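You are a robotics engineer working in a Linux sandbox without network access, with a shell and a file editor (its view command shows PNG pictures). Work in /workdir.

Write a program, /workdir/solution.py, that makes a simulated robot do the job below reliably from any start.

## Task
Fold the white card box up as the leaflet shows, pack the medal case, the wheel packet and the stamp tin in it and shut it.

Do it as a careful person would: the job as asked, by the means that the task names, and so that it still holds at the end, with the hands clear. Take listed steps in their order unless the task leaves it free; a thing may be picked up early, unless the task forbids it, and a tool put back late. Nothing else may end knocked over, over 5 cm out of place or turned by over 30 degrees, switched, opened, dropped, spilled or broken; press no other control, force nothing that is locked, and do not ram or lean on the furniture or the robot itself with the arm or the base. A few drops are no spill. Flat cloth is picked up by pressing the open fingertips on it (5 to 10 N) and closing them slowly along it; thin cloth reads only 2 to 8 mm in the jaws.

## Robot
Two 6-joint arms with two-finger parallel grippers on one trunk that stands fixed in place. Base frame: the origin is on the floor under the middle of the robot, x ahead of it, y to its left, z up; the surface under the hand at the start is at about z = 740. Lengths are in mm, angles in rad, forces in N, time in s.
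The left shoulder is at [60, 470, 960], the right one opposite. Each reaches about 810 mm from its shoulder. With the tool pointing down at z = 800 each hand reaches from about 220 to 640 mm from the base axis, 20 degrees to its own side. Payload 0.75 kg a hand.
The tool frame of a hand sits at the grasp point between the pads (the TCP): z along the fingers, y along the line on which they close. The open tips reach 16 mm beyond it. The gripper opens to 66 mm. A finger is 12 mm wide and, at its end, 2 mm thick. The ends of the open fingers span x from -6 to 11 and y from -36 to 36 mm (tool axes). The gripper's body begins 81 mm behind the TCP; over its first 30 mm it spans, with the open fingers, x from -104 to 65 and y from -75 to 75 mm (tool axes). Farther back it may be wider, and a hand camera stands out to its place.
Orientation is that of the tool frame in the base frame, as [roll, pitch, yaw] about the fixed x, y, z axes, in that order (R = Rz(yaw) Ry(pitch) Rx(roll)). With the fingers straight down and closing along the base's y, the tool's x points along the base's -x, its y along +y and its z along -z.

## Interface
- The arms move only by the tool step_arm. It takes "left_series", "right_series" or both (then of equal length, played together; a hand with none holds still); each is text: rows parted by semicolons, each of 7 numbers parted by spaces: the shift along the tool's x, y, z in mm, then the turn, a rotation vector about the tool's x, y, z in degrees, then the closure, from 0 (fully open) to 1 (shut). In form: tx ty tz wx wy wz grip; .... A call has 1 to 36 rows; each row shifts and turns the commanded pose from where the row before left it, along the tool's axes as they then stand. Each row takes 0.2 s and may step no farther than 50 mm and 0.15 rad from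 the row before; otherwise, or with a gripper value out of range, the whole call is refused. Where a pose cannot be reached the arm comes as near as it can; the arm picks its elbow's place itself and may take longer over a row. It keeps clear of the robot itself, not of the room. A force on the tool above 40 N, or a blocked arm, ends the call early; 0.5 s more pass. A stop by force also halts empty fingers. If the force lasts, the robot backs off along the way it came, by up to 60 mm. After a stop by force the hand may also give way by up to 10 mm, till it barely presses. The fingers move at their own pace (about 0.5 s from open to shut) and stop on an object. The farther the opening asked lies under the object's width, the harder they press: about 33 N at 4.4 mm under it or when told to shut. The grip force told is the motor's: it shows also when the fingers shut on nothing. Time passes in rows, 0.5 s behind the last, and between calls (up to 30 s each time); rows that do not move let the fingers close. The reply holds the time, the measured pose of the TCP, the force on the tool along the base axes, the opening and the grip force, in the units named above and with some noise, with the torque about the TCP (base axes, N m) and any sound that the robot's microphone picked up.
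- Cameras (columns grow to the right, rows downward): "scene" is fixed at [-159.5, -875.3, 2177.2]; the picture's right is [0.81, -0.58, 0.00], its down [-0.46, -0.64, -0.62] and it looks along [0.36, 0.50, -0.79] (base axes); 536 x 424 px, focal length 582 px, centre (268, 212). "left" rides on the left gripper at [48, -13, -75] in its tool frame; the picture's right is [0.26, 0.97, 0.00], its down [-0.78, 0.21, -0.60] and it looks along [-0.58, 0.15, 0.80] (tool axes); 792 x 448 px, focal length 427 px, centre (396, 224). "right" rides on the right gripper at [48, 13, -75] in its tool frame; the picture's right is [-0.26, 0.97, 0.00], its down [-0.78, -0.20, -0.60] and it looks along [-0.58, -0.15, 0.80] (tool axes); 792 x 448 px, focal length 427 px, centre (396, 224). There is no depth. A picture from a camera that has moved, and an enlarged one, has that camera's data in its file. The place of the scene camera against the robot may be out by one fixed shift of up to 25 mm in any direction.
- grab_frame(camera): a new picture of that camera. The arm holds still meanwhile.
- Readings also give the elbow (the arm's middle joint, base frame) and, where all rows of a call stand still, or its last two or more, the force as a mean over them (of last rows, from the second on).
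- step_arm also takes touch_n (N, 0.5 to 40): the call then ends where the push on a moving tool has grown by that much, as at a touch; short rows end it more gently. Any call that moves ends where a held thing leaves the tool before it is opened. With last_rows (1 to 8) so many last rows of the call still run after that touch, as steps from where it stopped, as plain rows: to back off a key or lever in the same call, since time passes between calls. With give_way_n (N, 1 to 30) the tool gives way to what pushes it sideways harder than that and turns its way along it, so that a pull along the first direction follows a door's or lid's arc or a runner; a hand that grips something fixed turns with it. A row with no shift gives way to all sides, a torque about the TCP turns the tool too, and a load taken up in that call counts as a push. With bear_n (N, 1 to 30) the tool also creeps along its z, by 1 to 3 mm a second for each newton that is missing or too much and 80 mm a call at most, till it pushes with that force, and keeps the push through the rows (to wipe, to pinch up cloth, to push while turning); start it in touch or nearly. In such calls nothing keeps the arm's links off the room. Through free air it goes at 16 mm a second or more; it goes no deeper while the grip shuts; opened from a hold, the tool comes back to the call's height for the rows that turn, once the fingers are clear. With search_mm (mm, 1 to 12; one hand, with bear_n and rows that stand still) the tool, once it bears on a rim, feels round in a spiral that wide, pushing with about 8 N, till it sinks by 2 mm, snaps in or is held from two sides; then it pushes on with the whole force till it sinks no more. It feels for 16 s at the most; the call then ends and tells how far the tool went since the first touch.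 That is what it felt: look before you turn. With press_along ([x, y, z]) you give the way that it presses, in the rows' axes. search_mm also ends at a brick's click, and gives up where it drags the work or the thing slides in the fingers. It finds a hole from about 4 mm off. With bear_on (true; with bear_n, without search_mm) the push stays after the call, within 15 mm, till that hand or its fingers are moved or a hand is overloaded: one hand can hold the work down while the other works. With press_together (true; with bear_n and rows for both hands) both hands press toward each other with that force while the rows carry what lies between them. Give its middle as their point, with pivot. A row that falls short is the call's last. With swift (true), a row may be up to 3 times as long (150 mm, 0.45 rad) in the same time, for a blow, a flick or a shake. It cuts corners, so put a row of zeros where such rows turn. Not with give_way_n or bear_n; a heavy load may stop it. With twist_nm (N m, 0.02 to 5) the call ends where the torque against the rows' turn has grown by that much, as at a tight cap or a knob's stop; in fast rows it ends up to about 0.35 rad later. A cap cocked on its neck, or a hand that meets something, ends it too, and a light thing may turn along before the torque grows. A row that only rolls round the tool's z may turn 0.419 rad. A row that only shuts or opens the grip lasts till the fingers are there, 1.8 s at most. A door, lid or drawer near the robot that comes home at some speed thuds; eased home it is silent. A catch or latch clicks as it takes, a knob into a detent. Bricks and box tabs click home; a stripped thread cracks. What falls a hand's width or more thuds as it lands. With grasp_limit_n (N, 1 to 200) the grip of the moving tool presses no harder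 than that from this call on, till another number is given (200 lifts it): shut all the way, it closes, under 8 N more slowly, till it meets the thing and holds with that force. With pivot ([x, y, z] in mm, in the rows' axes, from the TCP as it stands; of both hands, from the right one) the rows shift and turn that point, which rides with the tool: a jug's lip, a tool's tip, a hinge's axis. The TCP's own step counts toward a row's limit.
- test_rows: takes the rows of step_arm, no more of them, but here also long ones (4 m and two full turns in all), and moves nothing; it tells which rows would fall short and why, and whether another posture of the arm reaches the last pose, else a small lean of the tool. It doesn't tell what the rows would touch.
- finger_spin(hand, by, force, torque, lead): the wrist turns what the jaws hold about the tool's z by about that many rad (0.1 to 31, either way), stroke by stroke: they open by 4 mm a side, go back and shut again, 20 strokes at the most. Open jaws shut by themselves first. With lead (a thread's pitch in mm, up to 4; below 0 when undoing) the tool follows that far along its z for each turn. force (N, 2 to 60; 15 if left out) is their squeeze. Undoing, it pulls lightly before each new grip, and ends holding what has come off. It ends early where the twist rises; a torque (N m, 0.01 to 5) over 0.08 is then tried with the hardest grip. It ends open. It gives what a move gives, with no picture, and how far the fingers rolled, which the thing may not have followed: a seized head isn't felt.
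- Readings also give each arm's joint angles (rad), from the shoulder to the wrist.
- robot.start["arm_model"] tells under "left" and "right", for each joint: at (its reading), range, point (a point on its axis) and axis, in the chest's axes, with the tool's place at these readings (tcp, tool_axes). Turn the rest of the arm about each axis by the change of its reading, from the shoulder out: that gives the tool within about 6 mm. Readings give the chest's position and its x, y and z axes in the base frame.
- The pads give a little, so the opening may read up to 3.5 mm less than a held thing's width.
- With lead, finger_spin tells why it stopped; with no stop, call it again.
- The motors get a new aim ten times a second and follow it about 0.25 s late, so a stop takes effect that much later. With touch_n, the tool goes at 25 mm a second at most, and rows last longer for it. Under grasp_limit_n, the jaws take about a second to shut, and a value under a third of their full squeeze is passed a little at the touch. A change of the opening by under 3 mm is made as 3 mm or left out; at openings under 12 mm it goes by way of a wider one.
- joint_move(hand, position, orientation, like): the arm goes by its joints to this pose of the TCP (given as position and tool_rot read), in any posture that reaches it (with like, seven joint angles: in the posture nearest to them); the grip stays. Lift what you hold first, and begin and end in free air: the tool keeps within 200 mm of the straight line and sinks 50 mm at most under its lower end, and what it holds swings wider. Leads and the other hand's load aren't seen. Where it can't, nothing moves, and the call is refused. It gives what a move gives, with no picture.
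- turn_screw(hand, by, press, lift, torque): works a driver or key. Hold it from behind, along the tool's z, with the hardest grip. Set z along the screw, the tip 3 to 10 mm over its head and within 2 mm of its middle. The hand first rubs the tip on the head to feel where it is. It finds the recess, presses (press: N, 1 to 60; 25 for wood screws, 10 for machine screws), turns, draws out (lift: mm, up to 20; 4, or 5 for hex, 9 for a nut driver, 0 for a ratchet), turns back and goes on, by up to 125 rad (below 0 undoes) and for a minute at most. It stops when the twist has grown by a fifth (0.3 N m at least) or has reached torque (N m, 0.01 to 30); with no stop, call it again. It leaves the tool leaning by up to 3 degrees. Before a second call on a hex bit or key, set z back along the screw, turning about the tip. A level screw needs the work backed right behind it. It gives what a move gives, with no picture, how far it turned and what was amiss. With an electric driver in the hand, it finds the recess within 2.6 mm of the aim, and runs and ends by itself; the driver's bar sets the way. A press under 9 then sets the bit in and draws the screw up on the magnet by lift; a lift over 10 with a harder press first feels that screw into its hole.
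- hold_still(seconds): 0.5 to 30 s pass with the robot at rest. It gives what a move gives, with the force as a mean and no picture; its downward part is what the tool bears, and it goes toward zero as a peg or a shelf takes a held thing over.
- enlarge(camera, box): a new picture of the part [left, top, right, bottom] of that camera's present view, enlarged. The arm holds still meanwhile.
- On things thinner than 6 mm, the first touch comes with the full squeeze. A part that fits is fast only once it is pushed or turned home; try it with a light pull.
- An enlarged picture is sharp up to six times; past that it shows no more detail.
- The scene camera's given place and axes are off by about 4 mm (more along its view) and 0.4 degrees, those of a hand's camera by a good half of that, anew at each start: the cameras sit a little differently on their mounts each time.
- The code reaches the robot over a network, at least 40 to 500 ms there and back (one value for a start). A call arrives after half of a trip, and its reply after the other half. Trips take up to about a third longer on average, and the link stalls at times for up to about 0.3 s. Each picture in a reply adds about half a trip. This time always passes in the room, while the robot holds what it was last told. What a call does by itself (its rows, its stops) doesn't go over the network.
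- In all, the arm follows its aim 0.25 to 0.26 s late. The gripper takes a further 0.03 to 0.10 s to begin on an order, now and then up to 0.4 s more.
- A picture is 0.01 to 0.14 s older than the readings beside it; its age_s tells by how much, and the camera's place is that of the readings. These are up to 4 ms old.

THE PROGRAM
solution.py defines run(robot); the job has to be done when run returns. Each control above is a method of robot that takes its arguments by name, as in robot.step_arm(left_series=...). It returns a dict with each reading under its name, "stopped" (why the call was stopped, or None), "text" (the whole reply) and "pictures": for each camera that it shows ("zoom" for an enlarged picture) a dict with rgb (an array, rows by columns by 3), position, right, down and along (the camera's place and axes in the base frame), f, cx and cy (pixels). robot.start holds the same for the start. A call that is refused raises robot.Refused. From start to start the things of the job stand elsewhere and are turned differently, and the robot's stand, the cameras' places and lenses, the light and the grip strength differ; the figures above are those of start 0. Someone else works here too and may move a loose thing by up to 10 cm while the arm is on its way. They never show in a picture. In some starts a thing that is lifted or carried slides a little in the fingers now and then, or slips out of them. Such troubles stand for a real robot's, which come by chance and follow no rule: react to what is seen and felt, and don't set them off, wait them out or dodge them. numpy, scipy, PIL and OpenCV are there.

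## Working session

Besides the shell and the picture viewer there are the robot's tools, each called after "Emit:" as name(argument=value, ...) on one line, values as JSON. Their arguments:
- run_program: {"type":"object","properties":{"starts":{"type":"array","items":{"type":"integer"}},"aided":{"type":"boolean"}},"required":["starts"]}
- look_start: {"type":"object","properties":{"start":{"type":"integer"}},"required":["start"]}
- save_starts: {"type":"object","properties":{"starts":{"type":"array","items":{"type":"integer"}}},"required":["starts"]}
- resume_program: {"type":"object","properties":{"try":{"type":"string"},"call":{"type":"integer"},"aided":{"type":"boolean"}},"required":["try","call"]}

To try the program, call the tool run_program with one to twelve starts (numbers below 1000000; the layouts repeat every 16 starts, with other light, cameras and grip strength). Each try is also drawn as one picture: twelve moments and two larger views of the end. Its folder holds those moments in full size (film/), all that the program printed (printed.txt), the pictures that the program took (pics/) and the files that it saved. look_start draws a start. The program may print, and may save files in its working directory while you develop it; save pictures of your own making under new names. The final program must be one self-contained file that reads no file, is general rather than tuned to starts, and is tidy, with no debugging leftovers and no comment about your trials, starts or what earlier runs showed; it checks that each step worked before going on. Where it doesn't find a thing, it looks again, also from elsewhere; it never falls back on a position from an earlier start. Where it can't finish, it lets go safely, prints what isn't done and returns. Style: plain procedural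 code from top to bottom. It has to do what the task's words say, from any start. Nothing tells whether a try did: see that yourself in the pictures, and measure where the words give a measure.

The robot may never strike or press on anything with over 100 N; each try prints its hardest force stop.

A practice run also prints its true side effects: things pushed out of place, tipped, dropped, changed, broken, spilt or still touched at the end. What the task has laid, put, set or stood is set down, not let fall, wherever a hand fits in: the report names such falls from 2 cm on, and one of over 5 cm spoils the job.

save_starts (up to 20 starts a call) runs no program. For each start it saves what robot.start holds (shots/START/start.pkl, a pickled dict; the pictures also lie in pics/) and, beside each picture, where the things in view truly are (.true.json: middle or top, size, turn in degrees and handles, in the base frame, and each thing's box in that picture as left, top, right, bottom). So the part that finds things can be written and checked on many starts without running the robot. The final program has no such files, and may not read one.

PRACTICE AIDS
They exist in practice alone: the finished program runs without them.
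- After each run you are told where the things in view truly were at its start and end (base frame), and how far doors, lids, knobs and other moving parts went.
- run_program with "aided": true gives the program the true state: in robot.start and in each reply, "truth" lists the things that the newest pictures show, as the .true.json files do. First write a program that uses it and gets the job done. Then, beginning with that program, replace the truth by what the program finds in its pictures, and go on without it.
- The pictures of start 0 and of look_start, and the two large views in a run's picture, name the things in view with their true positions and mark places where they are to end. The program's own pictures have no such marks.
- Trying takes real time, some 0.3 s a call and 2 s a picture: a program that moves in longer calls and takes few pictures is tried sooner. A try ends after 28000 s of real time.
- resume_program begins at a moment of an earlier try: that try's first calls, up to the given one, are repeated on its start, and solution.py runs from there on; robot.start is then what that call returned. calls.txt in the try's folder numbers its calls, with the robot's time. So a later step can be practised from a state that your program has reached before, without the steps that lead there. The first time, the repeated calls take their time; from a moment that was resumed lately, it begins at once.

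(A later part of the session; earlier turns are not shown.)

View /workdir/pics/b.png

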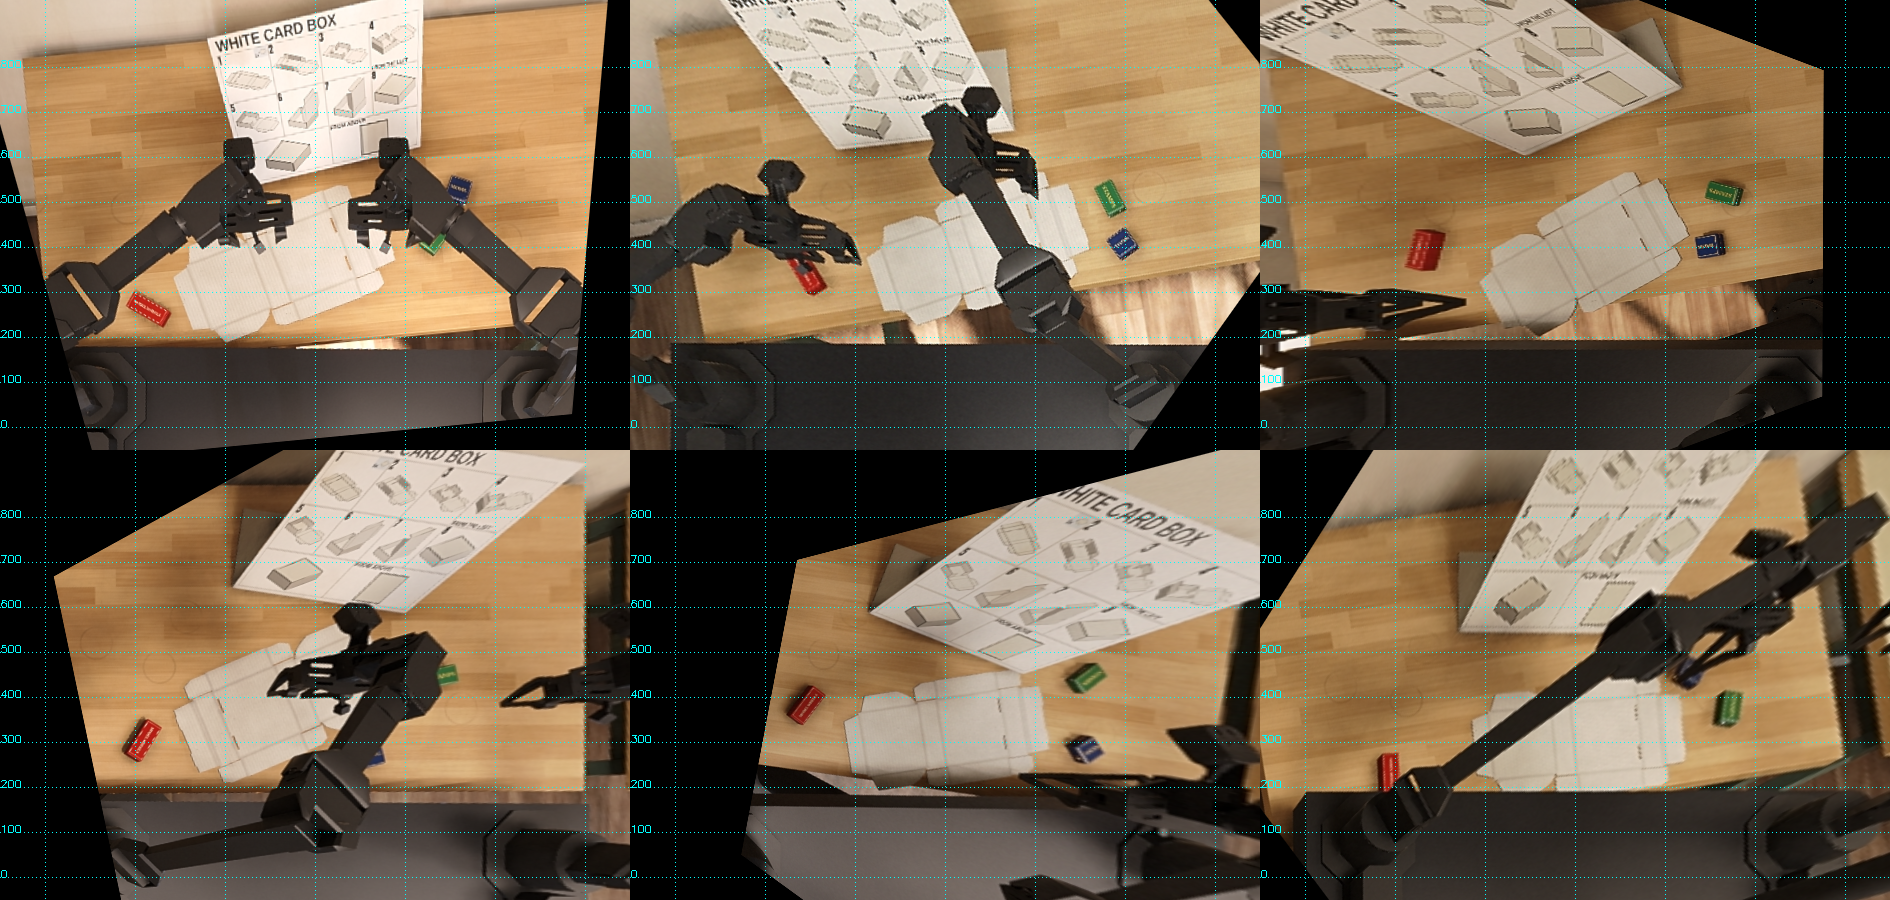

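View /workdir/pics/a.png

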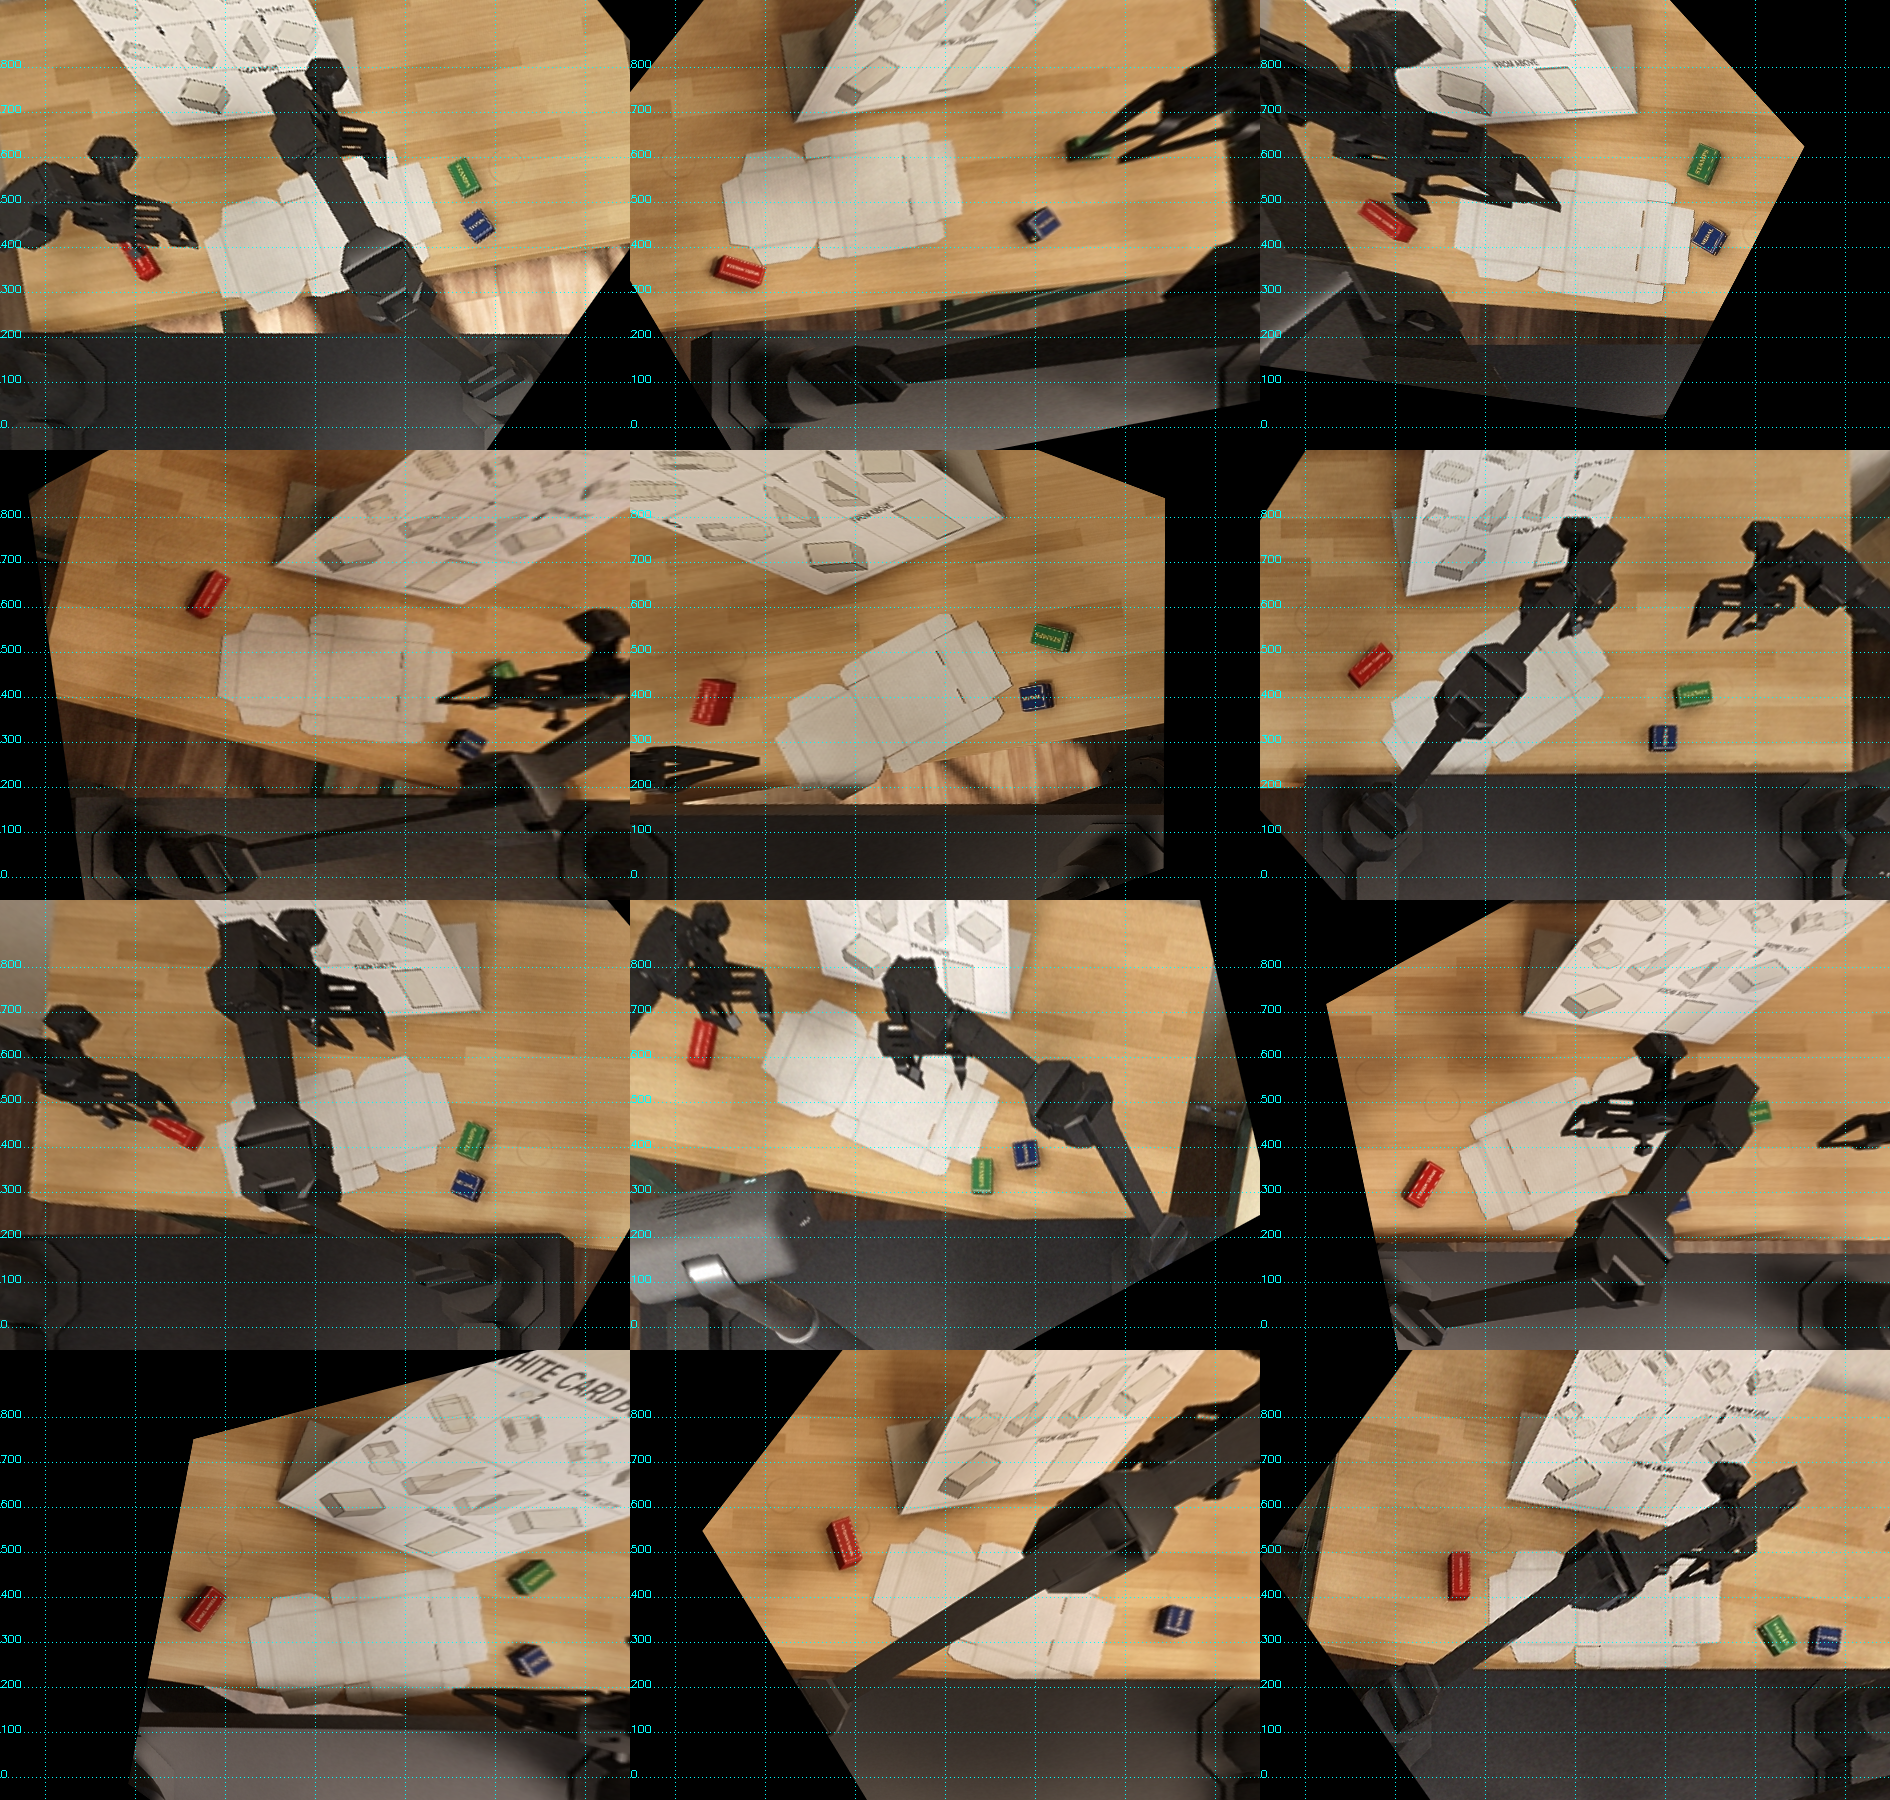

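```bash
cd /workdir/dev
cat > fr.py <<'E'
from L import *
np.set_printoptions(precision=2)
def grav(h,q):
    p,R,O,A=fk(h,q,1)
    M=[(0.8,(O[1]+O[2])/2,2),(0.6,(O[2]+O[4])/2,4),(0.9,O[4]+70*R[:,2],5)]
    t=np.zeros(6)
    for m,c,k in M:
        for j in range(k): t[j]+=A[j]@np.cross(c-O[j],[0,0,-9.81*m])/1000
    return t
for run in ['005_start2','005_start15']:
  d=pickle.load(open(f'/workdir/runs/{run}/cal2.pkl','rb'))
  for h in SIDE:
    D=[e for e in d['data'] if e['h']==h]
    q=np.array([ik(h,*pose(e['r'],h),joints(e['r'],h)) for e in D]); qc=np.array([ik(h,*e['cmd'],joints(e['r'],h)) for e in D])
    err=np.degrees(q-qc)[1:]; sg=np.sign(np.diff(qc,axis=0)); G=np.array([grav(h,x) for x in q])[1:]
    tau=[]
    for e,qq in zip(D,q):
        p,R,O,A=fk(h,qq,1); J=np.vstack([np.cross(A,p-O).T,A.T]); tau.append(J.T@np.r_[np.array(e['r'][h+'_ft_force'])/1000,e['r'][h+'_ft_torque']])
    tau=np.array(tau)[1:]
    print(run,h)
    for j in range(6):
        k=np.polyfit(err[:,j],tau[:,j],1)
        print('  j',j,'pos %.2f+-%.2f neg %.2f+-%.2f'%(err[sg[:,j]>0,j].mean(),err[sg[:,j]>0,j].std(),err[sg[:,j]<0,j].mean(),err[sg[:,j]<0,j].std()),'tau/deg',k,'res %.2f'%np.std(tau[:,j]-np.polyval(k,err[:,j])), 'tau pos %.2f neg %.2f'%(tau[sg[:,j]>0,j].mean(),tau[sg[:,j]<0,j].mean()))
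    if h=='left' and run=='005_start2': print(np.c_[err,sg,G[:,1:3]])
E
python3 fr.py
```

```text
005_start2 left
  j 0 pos -0.07+-0.09 neg 0.09+-0.10 tau/deg [-0.53 -0.02] res 0.97 tau pos 0.04 neg -0.11
  j 1 pos 0.40+-0.16 neg 1.80+-0.23 tau/deg [0.39 0.52] res 0.64 tau pos 0.66 neg 1.22
  j 2 pos -0.02+-0.14 neg 0.93+-0.14 tau/deg [ 5.25 -2.19] res 1.00 tau pos -2.43 neg 2.86
  j 3 pos -0.31+-0.23 neg 0.08+-0.22 tau/deg [-0.02 -0.02] res 0.24 tau pos 0.02 neg -0.05
  j 4 pos -0.20+-0.15 neg 0.14+-0.22 tau/deg [-3.2   0.15] res 1.88 tau pos 0.97 neg -0.44
  j 5 pos -0.09+-0.21 neg 0.11+-0.21 tau/deg [0.07 0.01] res 0.06 tau pos 0.00 neg 0.02
[[-0.06  2.07 -0.11  0.26  0.22 -0.34  1.   -1.    1.   -1.   -1.    1.    7.16  3.11]
 [ 0.15  1.9  -0.07 -0.35  0.16  0.2  -1.   -1.    1.    1.   -1.   -1.    6.71  3.1 ]
 [-0.19  0.29  1.08  0.53 -0.26 -0.25  1.    1.   -1.   -1.    1.   -1.    7.48  3.17]
 [ 0.02  1.85 -0.03  0.05 -0.17 -0.15 -1.   -1.    1.   -1.    1.    1.    6.71  3.39]
 [-0.12  0.32  1.07 -0.11 -0.17  0.27  1.    1.   -1.   -1.   -1.    1.    8.09  3.29]
 [ 0.14  2.06  0.   -0.04  0.17 -0.11 -1.   -1.    1.    1.    1.   -1.    7.11  3.15]
 [-0.17  0.29  1.04 -0.02 -0.23 -0.23  1.    1.   -1.    1.    1.    1.    7.57  3.43]
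 [-0.02  1.66  0.24 -0.04  0.07 -0.03 -1.   -1.    1.    1.   -1.   -1.    6.28  2.85]
 [ 0.11  0.26  0.85 -0.28 -0.2   0.42 -1.    1.   -1.   -1.    1.   -1.    6.81  2.93]
 [-0.06  1.5   0.19 -0.1  -0.19 -0.35  1.   -1.    1.    1.   -1.    1.    5.51  2.23]
 [-0.02  1.62  0.99  0.05 -0.24 -0.24  1.   -1.   -1.   -1.    1.    1.    6.09  3.35]
 [ 0.01  0.56  0.74 -0.48  0.43 -0.09  1.    1.   -1.    1.   -1.    1.    8.91  3.68]
 [-0.11  1.81  0.03  0.07 -0.21  0.14  1.   -1.    1.   -1.   -1.   -1.    6.7   2.51]
 [ 0.23  0.53  0.67 -0.56 -0.03 -0.18 -1.    1.   -1.    1.    1.    1.    8.44  3.47]
 [ 0.04  2.15 -0.24 -0.39  0.5   0.12 -1.   -1.    1.    1.   -1.    1.    7.24  3.06]
 [-0.14  0.81  0.75  0.13  0.04  0.02  1.    1.   -1.   -1.   -1.   -1.    7.26  3.06]
 [-0.1   0.33  1.02 -0.55 -0.29 -0.29 -1.    1.   -1.    1.    1.    1.    8.58  3.42]
 [-0.09  1.82  0.08  0.21  0.25  0.08  1.   -1.    1.   -1.   -1.   -1.    6.74  2.89]
 [ 0.16  0.28  1.08 -0.28 -0.33  0.31  1.    1.   -1.   -1.    1.    1.    7.56  3.28]
 [ 0.13  0.38  0.96 -0.22 -0.37  0.13 -1.    1.   -1.    1.    1.   -1.    7.76  3.35]
 [ 0.23  1.35 -0.23 -0.7   0.24  0.5  -1.   -1.    1.    1.   -1.   -1.    4.19  2.72]
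 [-0.11  0.35  0.98  0.19  0.09 -0.09  1.    1.   -1.   -1.   -1.    1.    7.31  3.53]
 [-0.05  1.85 -0.05  0.13  0.41  0.06  1.   -1.    1.   -1.   -1.    1.    6.36  3.44]]
005_start2 right
  j 0 pos -0.04+-0.09 neg 0.06+-0.08 tau/deg [ 3.15 -0.25] res 0.70 tau pos -0.59 neg 0.10
  j 1 pos 0.46+-0.14 neg 1.63+-0.30 tau/deg [-0.05  1.27] res 0.81 tau pos 1.35 neg 1.11
  j 2 pos 0.04+-0.20 neg 0.76+-0.22 tau/deg [ 6.2  -1.81] res 1.91 tau pos -2.44 neg 3.70
  j 3 pos -0.34+-0.31 neg 0.12+-0.20 tau/deg [0.46 0.09] res 0.30 tau pos -0.08 neg 0.15
  j 4 pos -0.19+-0.24 neg 0.24+-0.19 tau/deg [-2.18  0.45] res 2.13 tau pos 1.86 neg -1.17
  j 5 pos -0.07+-0.34 neg 0.17+-0.17 tau/deg [ 0.07 -0.01] res 0.07 tau pos -0.03 neg 0.01
005_start15 left
  j 0 pos -0.03+-0.05 neg 0.05+-0.07 tau/deg [ 1.87 -0.42] res 0.94 tau pos -0.33 neg -0.49
  j 1 pos 0.37+-0.16 neg 1.77+-0.30 tau/deg [0.48 0.19] res 0.76 tau pos 0.40 neg 1.00
  j 2 pos 0.05+-0.13 neg 0.68+-0.23 tau/deg [ 6.1  -2.23] res 1.46 tau pos -2.65 neg 2.49
  j 3 pos -0.25+-0.30 neg 0.14+-0.30 tau/deg [0.22 0.11] res 0.21 tau pos 0.08 neg 0.13
  j 4 pos -0.10+-0.17 neg 0.22+-0.20 tau/deg [-0.67  0.16] res 2.06 tau pos 0.81 neg -0.61
  j 5 pos -0.15+-0.30 neg 0.14+-0.30 tau/deg [0.01 0.  ] res 0.06 tau pos 0.02 neg -0.01
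005_start15 right
  j 0 pos -0.12+-0.08 neg 0.11+-0.05 tau/deg [-0.64 -0.36] res 0.82 tau pos -0.38 neg -0.34
  j 1 pos 0.44+-0.13 neg 1.82+-0.22 tau/deg [ 0.64 -0.  ] res 0.72 tau pos 0.27 neg 1.16
  j 2 pos 0.07+-0.17 neg 0.76+-0.23 tau/deg [ 4.88 -2.14] res 1.59 tau pos -2.50 neg 2.22
  j 3 pos -0.32+-0.26 neg 0.21+-0.20 tau/deg [0.1  0.07] res 0.22 tau pos -0.02 neg 0.16
  j 4 pos -0.16+-0.24 neg 0.15+-0.21 tau/deg [-0.76 -0.03] res 2.02 tau pos 0.45 neg -0.53
  j 5 pos -0.16+-0.16 neg 0.23+-0.27 tau/deg [-0. -0.] res 0.07 tau pos -0.03 neg 0.02
```

```bash
cd /workdir/dev
mkdir -p old; mv lib0.py kin.py model.py e1.py e2.py e3.py cal1.py cal2.py fr.py outl.py piv.py rect.py old/
cat > a_base.py <<'E'
import cv2
import numpy as np
from scipy.optimize import least_squares
from scipy.spatial.transform import Rotation

# ---------------------------------------------------------------- geometry and kinematics

HANDS = ('left', 'right')
SIDE = {'left': 1, 'right': -1}
TABLE = 740.0
TIP = 16.0                                  # the finger tips reach this far beyond the TCP
UPPER, FORE, WRIST = np.hypot(60, 300), 300.0, 200.0
LIMITS = np.array([[-3.0, 3.0], [-1.75, 1.18], [0.3, 3.05], [-2.95, 2.95], [-1.75, 2.1], [-2.9, 2.9]])
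UP = np.array([0.0, 0.0, 1.0])

state = {}                                  # everything that is known about the robot and the room


class Trouble(Exception):
    """A step that could not be done."""


def vec(*values):
    return np.array(values, float)


def unit(v):
    return np.asarray(v, float) / np.linalg.norm(v)


def rot_x(a):
    c, s = np.cos(a), np.sin(a)
    return np.array([[1, 0, 0], [0, c, -s], [0, s, c]])


def rot_y(a):
    c, s = np.cos(a), np.sin(a)
    return np.array([[c, 0, s], [0, 1, 0], [-s, 0, c]])


def rot_z(a):
    c, s = np.cos(a), np.sin(a)
    return np.array([[c, -s, 0], [s, c, 0], [0, 0, 1]])


def rot(v):
    return cv2.Rodrigues(np.asarray(v, float))[0]


def rot_vector(R):
    return Rotation.from_matrix(R).as_rotvec()


def wrap(a):
    return (a + np.pi) % (2 * np.pi) - np.pi


def axes(z, y):
    """Tool axes with the fingers along z, closing as nearly along y as they can."""
    z = unit(z)
    y = unit(y - z * np.dot(y, z))
    return np.column_stack([np.cross(y, z), y, z])


def shoulder(hand):
    return vec(60, 470 * SIDE[hand], 960)


def forward(hand, q):
    """TCP and tool axes for six joint angles."""
    s = SIDE[hand]
    R = rot_z(-s * q[0]) @ rot_y(q[1])
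    p = shoulder(hand) + R @ vec(60, 0, 300)
    R = R @ rot_y(q[2] - np.pi / 2)
    p = p + FORE * R[:, 0]
    R = R @ rot_x(-s * q[3]) @ rot_y(q[4]) @ rot_x(-s * q[5])
    return p + WRIST * R[:, 0], R @ rot_y(np.pi / 2)


def inverse(hand, p, R, like=None, strict=True):
    """Joint angles for a pose of the TCP, or None where it is out of reach."""
    s = SIDE[hand]
    w = p - WRIST * R[:, 2] - shoulder(hand)
    d = np.linalg.norm(w)
    if strict and not 150 < d < UPPER + FORE:
        return None
    turn, lean = np.arctan2(w[1], w[0]), np.arctan2(np.hypot(w[0], w[1]), w[2])
    upper = lean - np.arccos(np.clip((UPPER ** 2 + d * d - FORE ** 2) / (2 * UPPER * d), -1, 1))
    fore = lean + np.arccos(np.clip((FORE ** 2 + d * d - UPPER ** 2) / (2 * FORE * d), -1, 1))
    upper -= np.arctan2(60, 300)
    M = (rot_z(turn) @ rot_y(fore - np.pi / 2)).T @ R @ rot_y(-np.pi / 2)
    both = [vec(-s * turn, upper, fore - upper, -s * np.arctan2(k * M[1, 0], -k * M[2, 0]),
                k * np.arccos(np.clip(M[0, 0], -1, 1)), -s * np.arctan2(k * M[0, 1], k * M[0, 2])) for k in (1, -1)]
    q = both[0] if like is None else min(both, key=lambda q: np.abs(q - like)[3:5].sum())
    return q if not strict or np.all((q > LIMITS[:, 0]) & (q < LIMITS[:, 1])) else None
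E
cat > b_model.py <<'E'


# ---------------------------------------------------------------- the card blank
# Box frame: origin on the table under the middle of the base, y toward the lid, z up.

CARD = 3.0


def mirrored(outline):
    return [(-x, y) for x, y in outline][::-1]


def symmetric(half):
    return half + mirrored(half)


SIDE_WALL = [(86.6, -78.2), (134.6, -78.2), (134.6, 78.2), (86.6, 78.2)]
FRONT_EAR = [(89.9, -138.6), (122.4, -138.6), (132.4, -118.8), (132.4, -78.2), (89.9, -78.2)]
BACK_EAR = [(89.9, 78.2), (132.4, 78.2), (132.4, 113.7), (122.4, 133.6), (89.9, 133.6)]
WING = [(81.9, 136.4), (89.5, 137.5), (97.8, 142.8), (105.8, 151.6), (113.8, 163.8), (121.9, 179.8),
        (121.9, 260.6), (81.9, 276.4)]
SLOT = [(29.2, -77.8), (29.2, -73.2), (66.2, -73.2), (66.2, -77.8)]
# name: the panel it hangs on, a point on the crease, the crease's direction, the outline when flat
PANELS = {
    'base': (None, None, None, symmetric([(86.6, -81.5), (86.6, 81.7)])),
    'side+': ('base', (86.6, 0), (0, -1), SIDE_WALL),
    'side-': ('base', (-86.6, 0), (0, 1), mirrored(SIDE_WALL)),
    'front ear+': ('side+', (0, -78.2), (-1, 0), FRONT_EAR),
    'front ear-': ('side-', (0, -78.2), (-1, 0), mirrored(FRONT_EAR)),
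    'back ear+': ('side+', (0, 78.2), (1, 0), BACK_EAR),
    'back ear-': ('side-', (0, 78.2), (1, 0), mirrored(BACK_EAR)),
    'front': ('base', (0, -81.5), (-1, 0), symmetric([(88, -129.5), (88, -88.5), (86.3, -81.5)])),
    'top': ('front', (0, -129.5), (-1, 0), symmetric([(83.6, -136.3), (83.6, -129.5)])),
    'inner': ('top', (0, -136.3), (-1, 0), symmetric([(29.6, -182.8), (32.2, -185.8), (63, -185.8), (65.3, -182.8),
                                                      (80.5, -182.8), (83.6, -143), (83.6, -136.3)])),
    'back': ('base', (0, 81.7), (1, 0), symmetric([(86.5, 81.7), (86.5, 129.7)])),
    'lid': ('back', (0, 129.7), (1, 0), symmetric([(82.6, 129.7), (82.6, 282.8)])),
    'wing+': ('lid', (81.9, 0), (0, -1), WING),
    'wing-': ('lid', (-81.9, 0), (0, 1), mirrored(WING)),
    'flap': ('lid', (0, 282.8), (1, 0), symmetric([(77, 282.8), (65, 322.8)])),
}
NAMES = list(PANELS)


def panel_frames(folds):
    """Rotation and shift of each panel in the box frame, for fold angles in degrees."""
    frames = {}
    for name, (parent, point, direction, _) in PANELS.items():
        if parent is None:
            frames[name] = np.eye(3), vec(0, 0, CARD / 2)
            continue
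        R, t = frames[parent]
        a, c = np.radians(folds.get(name, 0.0)), vec(*point, 0)
        Q = rot_x(a * direction[0]) if direction[0] else rot_y(a * direction[1])
        frames[name] = R @ Q, t + R @ (c - Q @ c)
    return frames


def within(outline, points):
    x, y = points[..., 0], points[..., 1]
    result = np.zeros(x.shape, bool)
    for (x0, y0), (x1, y1) in zip(outline, outline[1:] + outline[:1]):
        if y0 != y1:
            result ^= ((y0 > y) != (y1 > y)) & (x < (x1 - x0) * (y - y0) / (y1 - y0) + x0)
    return result


def edge_samples():
    """Points along all panel edges: panel, place, outward normal, whether cut, whether beside a slit."""
    rows = []
    for index, name in enumerate(NAMES):
        for outline in [PANELS[name][3]] + ([SLOT, mirrored(SLOT)] if name == 'base' else []):
            for a, b in zip(np.array(outline), np.array(outline[1:] + outline[:1])):
                length = np.linalg.norm(b - a)
                d, count = (b - a) / length, int((length - 2) / 4)
                rows += [[index, *(a + d * (1 + (k + 0.5) / count * (length - 2))), 0, d[1], -d[0], 0]
                         for k in range(count)]
    rows = np.array(rows)
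    place, normal = rows[:, 1:4], rows[:, 4:]
    joined = np.any([within(p[3], place + normal) for p in PANELS.values()], axis=0)
    slit = np.any([within(p[3], place + 6 * normal) for p in PANELS.values()], axis=0)
    cut = ~joined | within(SLOT, np.c_[np.abs((place + normal)[:, 0]), (place + normal)[:, 1]])
    return rows[:, 0].astype(int), place, normal, cut, slit


EDGE_PANEL, EDGE_PLACE, EDGE_NORMAL, EDGE_CUT, EDGE_SLIT = edge_samples()


def box_frame(box):
    """Rotation and origin of the box frame for a box at (x, y, yaw)."""
    return rot_z(box[2]), vec(box[0], box[1], TABLE)
E
cat > c_vision.py <<'E'


# ---------------------------------------------------------------- cameras


def project(camera, points):
    place, R, f, cx, cy = camera
    d = (points - place) @ R
    depth = np.maximum(d[..., 2], 1.0)
    return np.stack([cx - 0.5 + f * d[..., 0] / depth, cy - 0.5 + f * d[..., 1] / depth], -1)


def sample(image, uv):
    return cv2.remap(image, uv[..., 0].astype('f4'), uv[..., 1].astype('f4'), cv2.INTER_LINEAR)


def read_pose(hand):
    reply = state['reply']
    return (vec(*reply[hand + '_position']), Rotation.from_euler('xyz', reply[hand + '_tool_rot']).as_matrix())


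def read_joints(hand):
    coarse = np.delete(state['reply'][hand + '_joint angles'], 2)
    return inverse(hand, *read_pose(hand), like=coarse, strict=False)


def take_view(name, window=None):
    """A new picture, with what is needed to work out where it was taken from."""
    robot = state['robot']
    if window is None:
        picture = robot.grab_frame(camera=name)['pictures'][name]
    else:
        picture = robot.enlarge(camera=name, box=window)['pictures']['zoom']
    rgb = cv2.GaussianBlur(picture['rgb'].astype('f4'), (0, 0), 0.8)
    R = Rotation.from_matrix(np.column_stack([picture['right'], picture['down'], picture['along']])).as_matrix()
    view = {'name': name, 'rgb': rgb, 'lens': (picture['f'], picture['cx'], picture['cy']),
            'place': vec(*picture['position']), 'axes': R}
    if name in HANDS:
        p, T = read_pose(name)
        view.update(joints=read_joints(name), place=T.T @ (view['place'] - p), axes=T.T @ R)
    bright = cv2.morphologyEx(rgb.max(2), cv2.MORPH_CLOSE, np.ones((9, 9)))
    view['clear'] = cv2.erode((bright > 0.42 * np.percentile(bright, 85)).astype('f4'), np.ones((3, 3)))
    return view


def view_camera(view, errors=None):
    """The camera of a view, corrected by the errors of its mount and of the arm's joint readings."""
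    errors = state['errors'][view['name']] if errors is None else errors
    place, R = view['place'] + errors[:3], rot(errors[3:6]) @ view['axes']
    if view['name'] in HANDS:
        p, T = forward(view['name'], view['joints'] + errors[6:])
        place, R = p + T @ place, T @ R
    return (place, R) + view['lens']


def whiteness(view):
    """+1 on white card, -1 on the wooden table, 0 where the robot hides both."""
    rgb, clear = view['rgb'], view['clear']
    ratio = (rgb[..., 2] + 5) / (rgb[..., 0] + 5)
    seen = ratio[(clear > 0) & (ratio < 1.25)]
    limit = np.clip(np.mean(np.percentile(seen, [8, 92])), 0.55, 0.75) if seen.size else 0.65
    return np.clip((ratio - limit) * 8, -1, 1).astype('f4') * clear


def table_grid(step):
    y, x = np.meshgrid(np.arange(-760, 760, step), np.arange(60, 860, step))
    return np.stack([x, y, np.full(x.shape, TABLE + CARD)], -1).astype(float)


def search_blank(view):
    """Best match of the flat blank's outline anywhere on the table: (x, y, yaw) and its score."""
    step, half = 4.0, 76
    grid = table_grid(step)
    image = np.pad(sample(whiteness(view), project(view_camera(view), grid)), half)
    best, middle = (-1.0, None), vec(0, 68, 0)
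    for yaw in np.radians(np.arange(0, 360, 3)):
        shape = np.zeros((2 * half + 1, 2 * half + 1), 'u1')
        for panel in PANELS.values():
            corners = (np.pad(panel[3], ((0, 0), (0, 1))) - middle) @ rot_z(yaw).T
            cv2.fillPoly(shape, [np.round((corners[:, 1::-1] / step + half) * 16).astype('i4')], 1, shift=4)
        ring = np.ones((7, 7), 'u1')
        template = 2.0 * shape - cv2.dilate(shape, ring) - 0.85 * cv2.erode(shape, ring)
        score = cv2.matchTemplate(image, template.astype('f4'), cv2.TM_CCORR) / np.abs(template).sum()
        at = np.unravel_index(score.argmax(), score.shape)
        if score[at] > best[0]:
            best = score[at], vec(*(grid[at] - rot_z(yaw) @ middle)[:2], wrap(yaw))
    return best[1], best[0]


def match_edges(view, camera, points, outward, along, reach):
    """Look across each edge point for the step from card to something darker."""
    uv = project(camera, points)
    t = project(camera, points + along) - uv
    n = np.c_[t[:, 1], -t[:, 0]] / (np.linalg.norm(t, axis=1)[:, None] + 1e-9)
    n *= np.sign(((project(camera, points + outward) - uv) * n).sum(1))[:, None]
    s = np.arange(-reach - 2, reach + 2.1, 0.5)
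    lines = uv[:, None] + s[:, None] * n[:, None]
    blue, clear = sample(view['rgb'][..., 2], lines), sample(view['clear'], lines) > 0.99
    fall = (blue[:, :-2] - blue[:, 2:]) * clear[:, :-2] * clear[:, 2:]
    k, i = np.clip(fall.argmax(1), 1, fall.shape[1] - 2), np.arange(len(uv))
    a, b, c = fall[i, k - 1], fall[i, k], fall[i, k + 1]
    offset = s[k + 1] + 0.5 * np.clip(0.5 * (a - c) / (a - 2 * b + c - 1e-6), -1, 1)
    found = (b > 6) & (a > 0) & (c > 0) & (np.abs(offset) < reach + 0.5)
    return uv + offset[:, None] * n, n, found


def match_flat(view, box, swing):
    """Tie the flat blank's outline to a view whose aim may be off by swing (rad); None if that fails."""
    R, origin = box_frame(box)
    local = EDGE_PLACE[EDGE_CUT] + CARD * UP
    points, outward, open_edge = local @ R.T + origin, EDGE_NORMAL[EDGE_CUT] @ R.T, ~EDGE_SLIT[EDGE_CUT]
    place, A, *lens = view_camera(view)
    white = cv2.GaussianBlur(whiteness(view), (0, 0), 2.5)
    tilts = np.arange(-swing, swing + 1e-6, 5 / lens[0])
    best = (-1e9, None)
    for roll in np.arange(-round(swing / 0.04), round(swing / 0.04) + 1) * 0.04:
        turns = np.array([A @ vec(a, b, roll) for a in tilts for b in tilts])
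        aims = Rotation.from_rotvec(turns).as_matrix() @ A
        score = sum(sign * sample(white, project((place, aims, *lens), (points - 4 * sign * outward)[open_edge])).sum(1)
                    for sign in (1, -1))
        if score.max() > best[0]:
            best = score.max(), turns[score.argmax()]

    def camera(x):
        return (place + x[:3], rot(x[3:] / 200) @ A, *lens)

    x = np.r_[0, 0, 0, best[1] * 200]
    for reach in (20, 14, 10, 6, 4, 3, 3):
        uv, n, found = match_edges(view, camera(x), points, outward, np.cross(UP, outward), reach)
        found &= open_edge | (reach < 8)
        if found.sum() < 60:
            return None
        fit = least_squares(lambda x: np.r_[((project(camera(x), points[found]) - uv[found]) * n[found]).sum(1),
                                            0.02 * x[:3]], x, loss='cauchy', f_scale=max(0.5, reach / 6))
        x = fit.x
    good = np.flatnonzero(found)[np.abs(fit.fun[:-3]) < 1.2]
    if len(good) < max(60, 0.85 * found.sum()):
        return None
    tie = {key: view[key] for key in view if key not in ('rgb', 'clear')}
    tie.update(points=local[good], uv=uv[good], normals=n[good])
    return tie


ERROR_SPREAD = np.r_[2.5, 2.5, 2.5, np.radians([0.2, 0.2, 0.2, 1.0, 0.3, 0.4, 1.5, 1.5, 4.0])]
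SCENE_SPREAD = np.r_[15, 15, 15, np.radians([0.5, 0.5, 0.5])]


def adjust(ties):
    """Solve for the blank's place and the errors of all cameras and joints; gives each tie's misfit in pixels."""
    scale = np.r_[50, 50, 0.2, SCENE_SPREAD, ERROR_SPREAD, ERROR_SPREAD]

    def unpack(x):
        x = x * scale
        return state['box'] + x[:3], {'scene': x[3:9], 'left': x[9:21], 'right': x[21:]}

    def misfits(x):
        box, errors = unpack(x)
        R, origin = box_frame(box)
        return [((project(view_camera(t, errors[t['name']]), t['points'] @ R.T + origin) - t['uv'])
                 * t['normals']).sum(1) for t in ties]

    x = np.r_[0, 0, 0, state['errors']['scene'], state['errors']['left'], state['errors']['right']] / scale
    fit = least_squares(lambda x: np.concatenate([m * np.sqrt(40 / len(m)) for m in misfits(x)] + [x]), x,
                        loss='soft_l1')
    result = [np.sqrt(np.mean(m ** 2)) for m in misfits(fit.x)]
    state['box'], state['errors'] = unpack(fit.x)
    return result
E
cat > d_motion.py <<'E'


# ---------------------------------------------------------------- moving

# How far each joint comes to rest from its command, after moving up and after moving down.
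LAG_RISING = np.radians([-0.08, 0.40, 0.03, -0.30, -0.17, -0.10])
LAG_FALLING = np.radians([0.08, 1.75, 0.80, 0.13, 0.18, 0.15])


def joints_now(hand):
    return read_joints(hand) + state['errors'][hand][6:]


def pose_now(hand):
    return forward(hand, joints_now(hand))


def pose_aimed(hand):
    return forward(hand, state['aim'][hand])


def closure(opening):
    return float(np.clip(1 - opening / 66.0, 0, 1))


def take_over(hand):
    """Carry on from where the hand is, its command being its reading."""
    state['command'][hand] = read_pose(hand)
    state['aim'][hand] = joints_now(hand)
    state['lag'][hand] = np.zeros(6)


def play(paths, **options):
    """Run paths of (true joint angles, opening), one entry a row; gives the reason of a stop, or None."""
    count = max(len(path) for path in paths.values())
    for first in range(0, count, 36):
        series, after = {}, {}
        for hand, path in paths.items():
            (p, R), aim, lag, rows = state['command'][hand], state['aim'][hand], state['lag'][hand], []
            for k in range(first, min(first + 36, count)):
                q, opening = path[min(k, len(path) - 1)]
                lag = np.clip(lag - 4 * (q - aim), LAG_RISING, LAG_FALLING) if np.any(q != aim) else lag
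                p1, R1 = forward(hand, q - state['errors'][hand][6:] - lag)
                rows.append(np.r_[R.T @ (p1 - p), np.degrees(rot_vector(R.T @ R1)), closure(opening)])
                p, R, aim = p1, R1, q
            series[hand + '_series'] = '; '.join(' '.join('%.3f' % v for v in row) for row in rows)
            after[hand] = (p, R), aim, lag, opening
        state['reply'] = state['robot'].step_arm(**series, **options)
        for hand in paths:
            state['command'][hand], state['aim'][hand], state['lag'][hand], state['opening'][hand] = after[hand]
        stopped = state['reply']['stopped']
        if stopped:
            for hand in paths:
                take_over(hand)
            return stopped
    return None


def straight_path(hand, poses, step=8.0, start=None):
    """Rows through poses (TCP, axes[, opening]) along straight lines, step mm a row."""
    q, opening = start or (state['aim'][hand], state['opening'][hand])
    path = []
    for pose in poses:
        (p0, R0), p1, R1 = forward(hand, q), pose[0], pose[1]
        opening1 = pose[2] if len(pose) > 2 else opening
        turn = rot_vector(R0.T @ R1)
        count = max(1, int(np.ceil(max(np.linalg.norm(p1 - p0) / step, np.linalg.norm(turn) / min(0.11, step / 70)))))
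        for s in np.arange(1, count + 1) / count:
            q1 = inverse(hand, p0 + s * (p1 - p0), R0 @ rot(s * turn), like=q)
            if q1 is None or np.abs(q1 - q).max() > 0.6:
                raise Trouble('the %s hand cannot reach %s' % (hand, np.round(p1)))
            q = q1
            path.append((q, opening + s * (opening1 - opening)))
        opening = opening1
    return path


def swing_path(hand, goal, opening=None, start=None):
    """Rows that go to the joint angles goal, all joints together."""
    q, opening0 = start or (state['aim'][hand], state['opening'][hand])
    opening = opening0 if opening is None else opening
    for count in range(1, 200):
        qs = [q + (goal - q) * k / count for k in range(count + 1)]
        poses = [forward(hand, each) for each in qs]
        if all(np.linalg.norm(b[0] - a[0]) < 32 and np.trace(a[1].T @ b[1]) > 1 + 2 * np.cos(0.115)
               for a, b in zip(poses, poses[1:])):
            break
    return [(each, opening) for each in qs[1:]]


def move(hand, *poses, step=8.0, **options):
    return play({hand: straight_path(hand, poses, step)}, **options)


def park_joints(hand):
    return inverse(hand, vec(330, 450 * SIDE[hand], 1010), axes(-UP, vec(0, 1, 0)))


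def begin(robot):
    state.update(robot=robot, reply=robot.start, command={}, aim={}, lag={}, opening={},
                 errors={'scene': np.zeros(6), 'left': np.zeros(12), 'right': np.zeros(12)})
    for hand in HANDS:
        take_over(hand)
        state['opening'][hand] = 66.0


# ---------------------------------------------------------------- finding the blank and calibrating on it


def camera_pose(hand, target, distance, heading, tilt, roll):
    """Tool pose that aims the hand's camera at target; the fingers lean by tilt toward heading."""
    R = rot_z(heading) @ rot_y(-tilt) @ rot_z(roll) @ axes(-UP, vec(0, 1, 0))
    s = SIDE[hand]
    return target - R @ (distance * vec(-0.58, 0.15 * s, 0.80) + vec(48, -13 * s, -75)), R


def zoomed_scene(centre, radius):
    """An enlarged scene picture of the space round centre."""
    view = state['scene']
    corners = centre + radius * np.array([[x, y, z] for x in (-1, 1) for y in (-1, 1) for z in (0, 0.3)])
    uv = project(view_camera(view), corners)
    height, width = view['rgb'].shape[:2]
    low, high = np.maximum(uv.min(0), 0), np.minimum(uv.max(0), [width, height])
    return take_view('scene', [int(v) for v in (*low, *high)])


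def calibrate():
    play({hand: swing_path(hand, park_joints(hand)) for hand in HANDS})
    state['scene'] = take_view('scene')
    state['box'], score = search_blank(state['scene'])
    print('blank', state['box'], score)
    R, origin = box_frame(state['box'])
    ties = [match_flat(zoomed_scene(origin + R @ vec(0, 68, 0), 230), state['box'], 0.008)]
    ties = [t for t in ties if t]
    rng = np.random.default_rng(0)
    for hand in HANDS:
        taken = []
        for _ in range(7):
            R, origin = box_frame(state['box'])
            options = []
            for _ in range(400):
                target = origin + R @ vec(rng.uniform(-40, 40), rng.uniform(-60, 200), 0)
                p, T = camera_pose(hand, target, rng.uniform(260, 400), rng.uniform(-np.pi, np.pi),
                                   rng.uniform(0, 0.8), rng.uniform(-np.pi, np.pi))
                q = inverse(hand, p, T)
                if q is not None and 0.35 < q[4] and abs(q[3]) < 1.2 and abs(q[5]) < 2.3 and p[2] > 880 \
                        and 270 < p[0] < 470 and SIDE[hand] * p[1] > -150 and (T @ vec(-0.58, 0, 0.8))[2] < -0.72:
                    options.append(q)
            reference = taken or [park_joints(hand)]
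            spread = [min(np.linalg.norm((q - o) * [2, 2, 2, 1.5, 1.5, 0.7]) for o in reference) for q in options]
            goal = options[int(np.argmax(spread) if taken else np.argmin(spread))]
            taken.append(goal)
            play({hand: swing_path(hand, goal)})
            state['reply'] = state['robot'].hold_still(seconds=0.5)
            known = sum(t['name'] == hand for t in ties)
            tie = match_flat(take_view(hand), state['box'], 0.16 if known < 2 else 0.06)
            if tie:
                ties.append(tie)
                print(hand, len(tie['uv']), np.round(adjust(ties), 2))
            else:
                print(hand, 'no match')
        play({hand: swing_path(hand, park_joints(hand))})
    print('box', state['box'][:2], np.degrees(state['box'][2]))
    for k, e in state['errors'].items():
        print(k, e[:3], np.degrees(e[3:]))
E
cat > dbg.py <<'E'


import pickle, base64, time
np.set_printoptions(precision=2, suppress=True, linewidth=200)
SHORT={'left side':'side-','right side':'side+','left front ear':'front ear-','right front ear':'front ear+','left back ear':'back ear-','right back ear':'back ear+','front wall':'front','wall top':'top','inner wall':'inner','back wall':'back','lid':'lid','left lid wing':'wing-','right lid wing':'wing+','lid flap':'flap'}
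_calls=[0]
def truth():
    f={};b=None
    for t in state['reply'].get('truth',[]):
        if t['name']=='white card box': b=t
        elif 'now' in t: f[SHORT[t['name'][15:]]]=t['now']
    return b,f
def say(tag,*hands):
    b,f=truth(); r=state['reply']; s='[%s] t=%.0f '%(tag,r['clock'])
    R,o=box_frame(state['box'])
    for h in hands:
        p,T=pose_now(h); pa,_=pose_aimed(h)
        s+='%s tip %s err %s F %s op %.0f| '%(h[0],np.round(R.T@(p+TIP*T[:,2]-o),1),np.round(R.T@(p-pa),1),np.round(R.T@r[h+'_ft_force']),r[h+'_opening'])
    if b: s+='box %s %s tilt %s '%([int(v) for v in b['centre']],int(b['yaw']),b['tilt'])
    s+=' '.join('%s=%d'%(k,round(v)) for k,v in sorted(f.items()) if abs(v)>=1)
    for l in r['text'].split('\n'):
        if 'sound' in l or 'heard' in l or 'click' in l: s+=' SOUND '+l
    if r['stopped']: s+=' STOP '+r['stopped']
    print(s)
def save(tag):
    d={k:v for k,v in state.items() if k not in('robot','reply')}
    if 'scene' in d: d['scene']={k:(v if k not in('rgb','clear') else np.zeros(v.shape[:2],bool)) for k,v in d['scene'].items()}
    d['clock']=state['reply']['clock']
    pickle.dump(d,open('state_%s.pkl'%tag,'wb')); print('saved',tag,state['reply']['clock'])
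def load(robot):
    import zlib
    state.update(pickle.loads(zlib.decompress(base64.b64decode(STATE)))); state['robot']=robot; state['reply']=robot.start
    if 'left_position' not in robot.start: state['reply']=robot.hold_still(seconds=0.5)
E
cat > mk.sh <<'E'
#!/bin/bash
# usage: mk.sh EXP.py [run_dir_prefix state_tag]
cd /workdir/dev; cat a_base.py b_model.py c_vision.py d_motion.py $(ls e_*.py f_*.py g_*.py 2>/dev/null) dbg.py > L.py
cp L.py ../solution.py
if [ -n "$2" ]; then python3 - "$2" "$3" >> ../solution.py <<'P'
import sys,glob,base64,zlib,pickle
d=glob.glob('/workdir/runs/'+sys.argv[1]+'*')[0]; b=open(d+'/state_%s.pkl'%sys.argv[2],'rb').read()
print('STATE=%r'%base64.b64encode(zlib.compress(b)).decode())
t=pickle.loads(b)['clock']
c=[l.split() for l in open(d+'/calls.txt')]; c=[l for l in c if len(l)>3 and l[3] in('step_arm','hold_still','joint_move')]
m=min(c,key=lambda l:abs(float(l[1])-t)); print('resume',d.split('/')[-1],m,t,file=sys.stderr)
P
fi
cat "$1" >> ../solution.py; python3 -m py_compile ../solution.py
E
cat > x1.py <<'E'
def run(robot):
    begin(robot); calibrate(); save('cal'); say('cal')
E
./mk.sh x1.py
```

```text
(no output)
```

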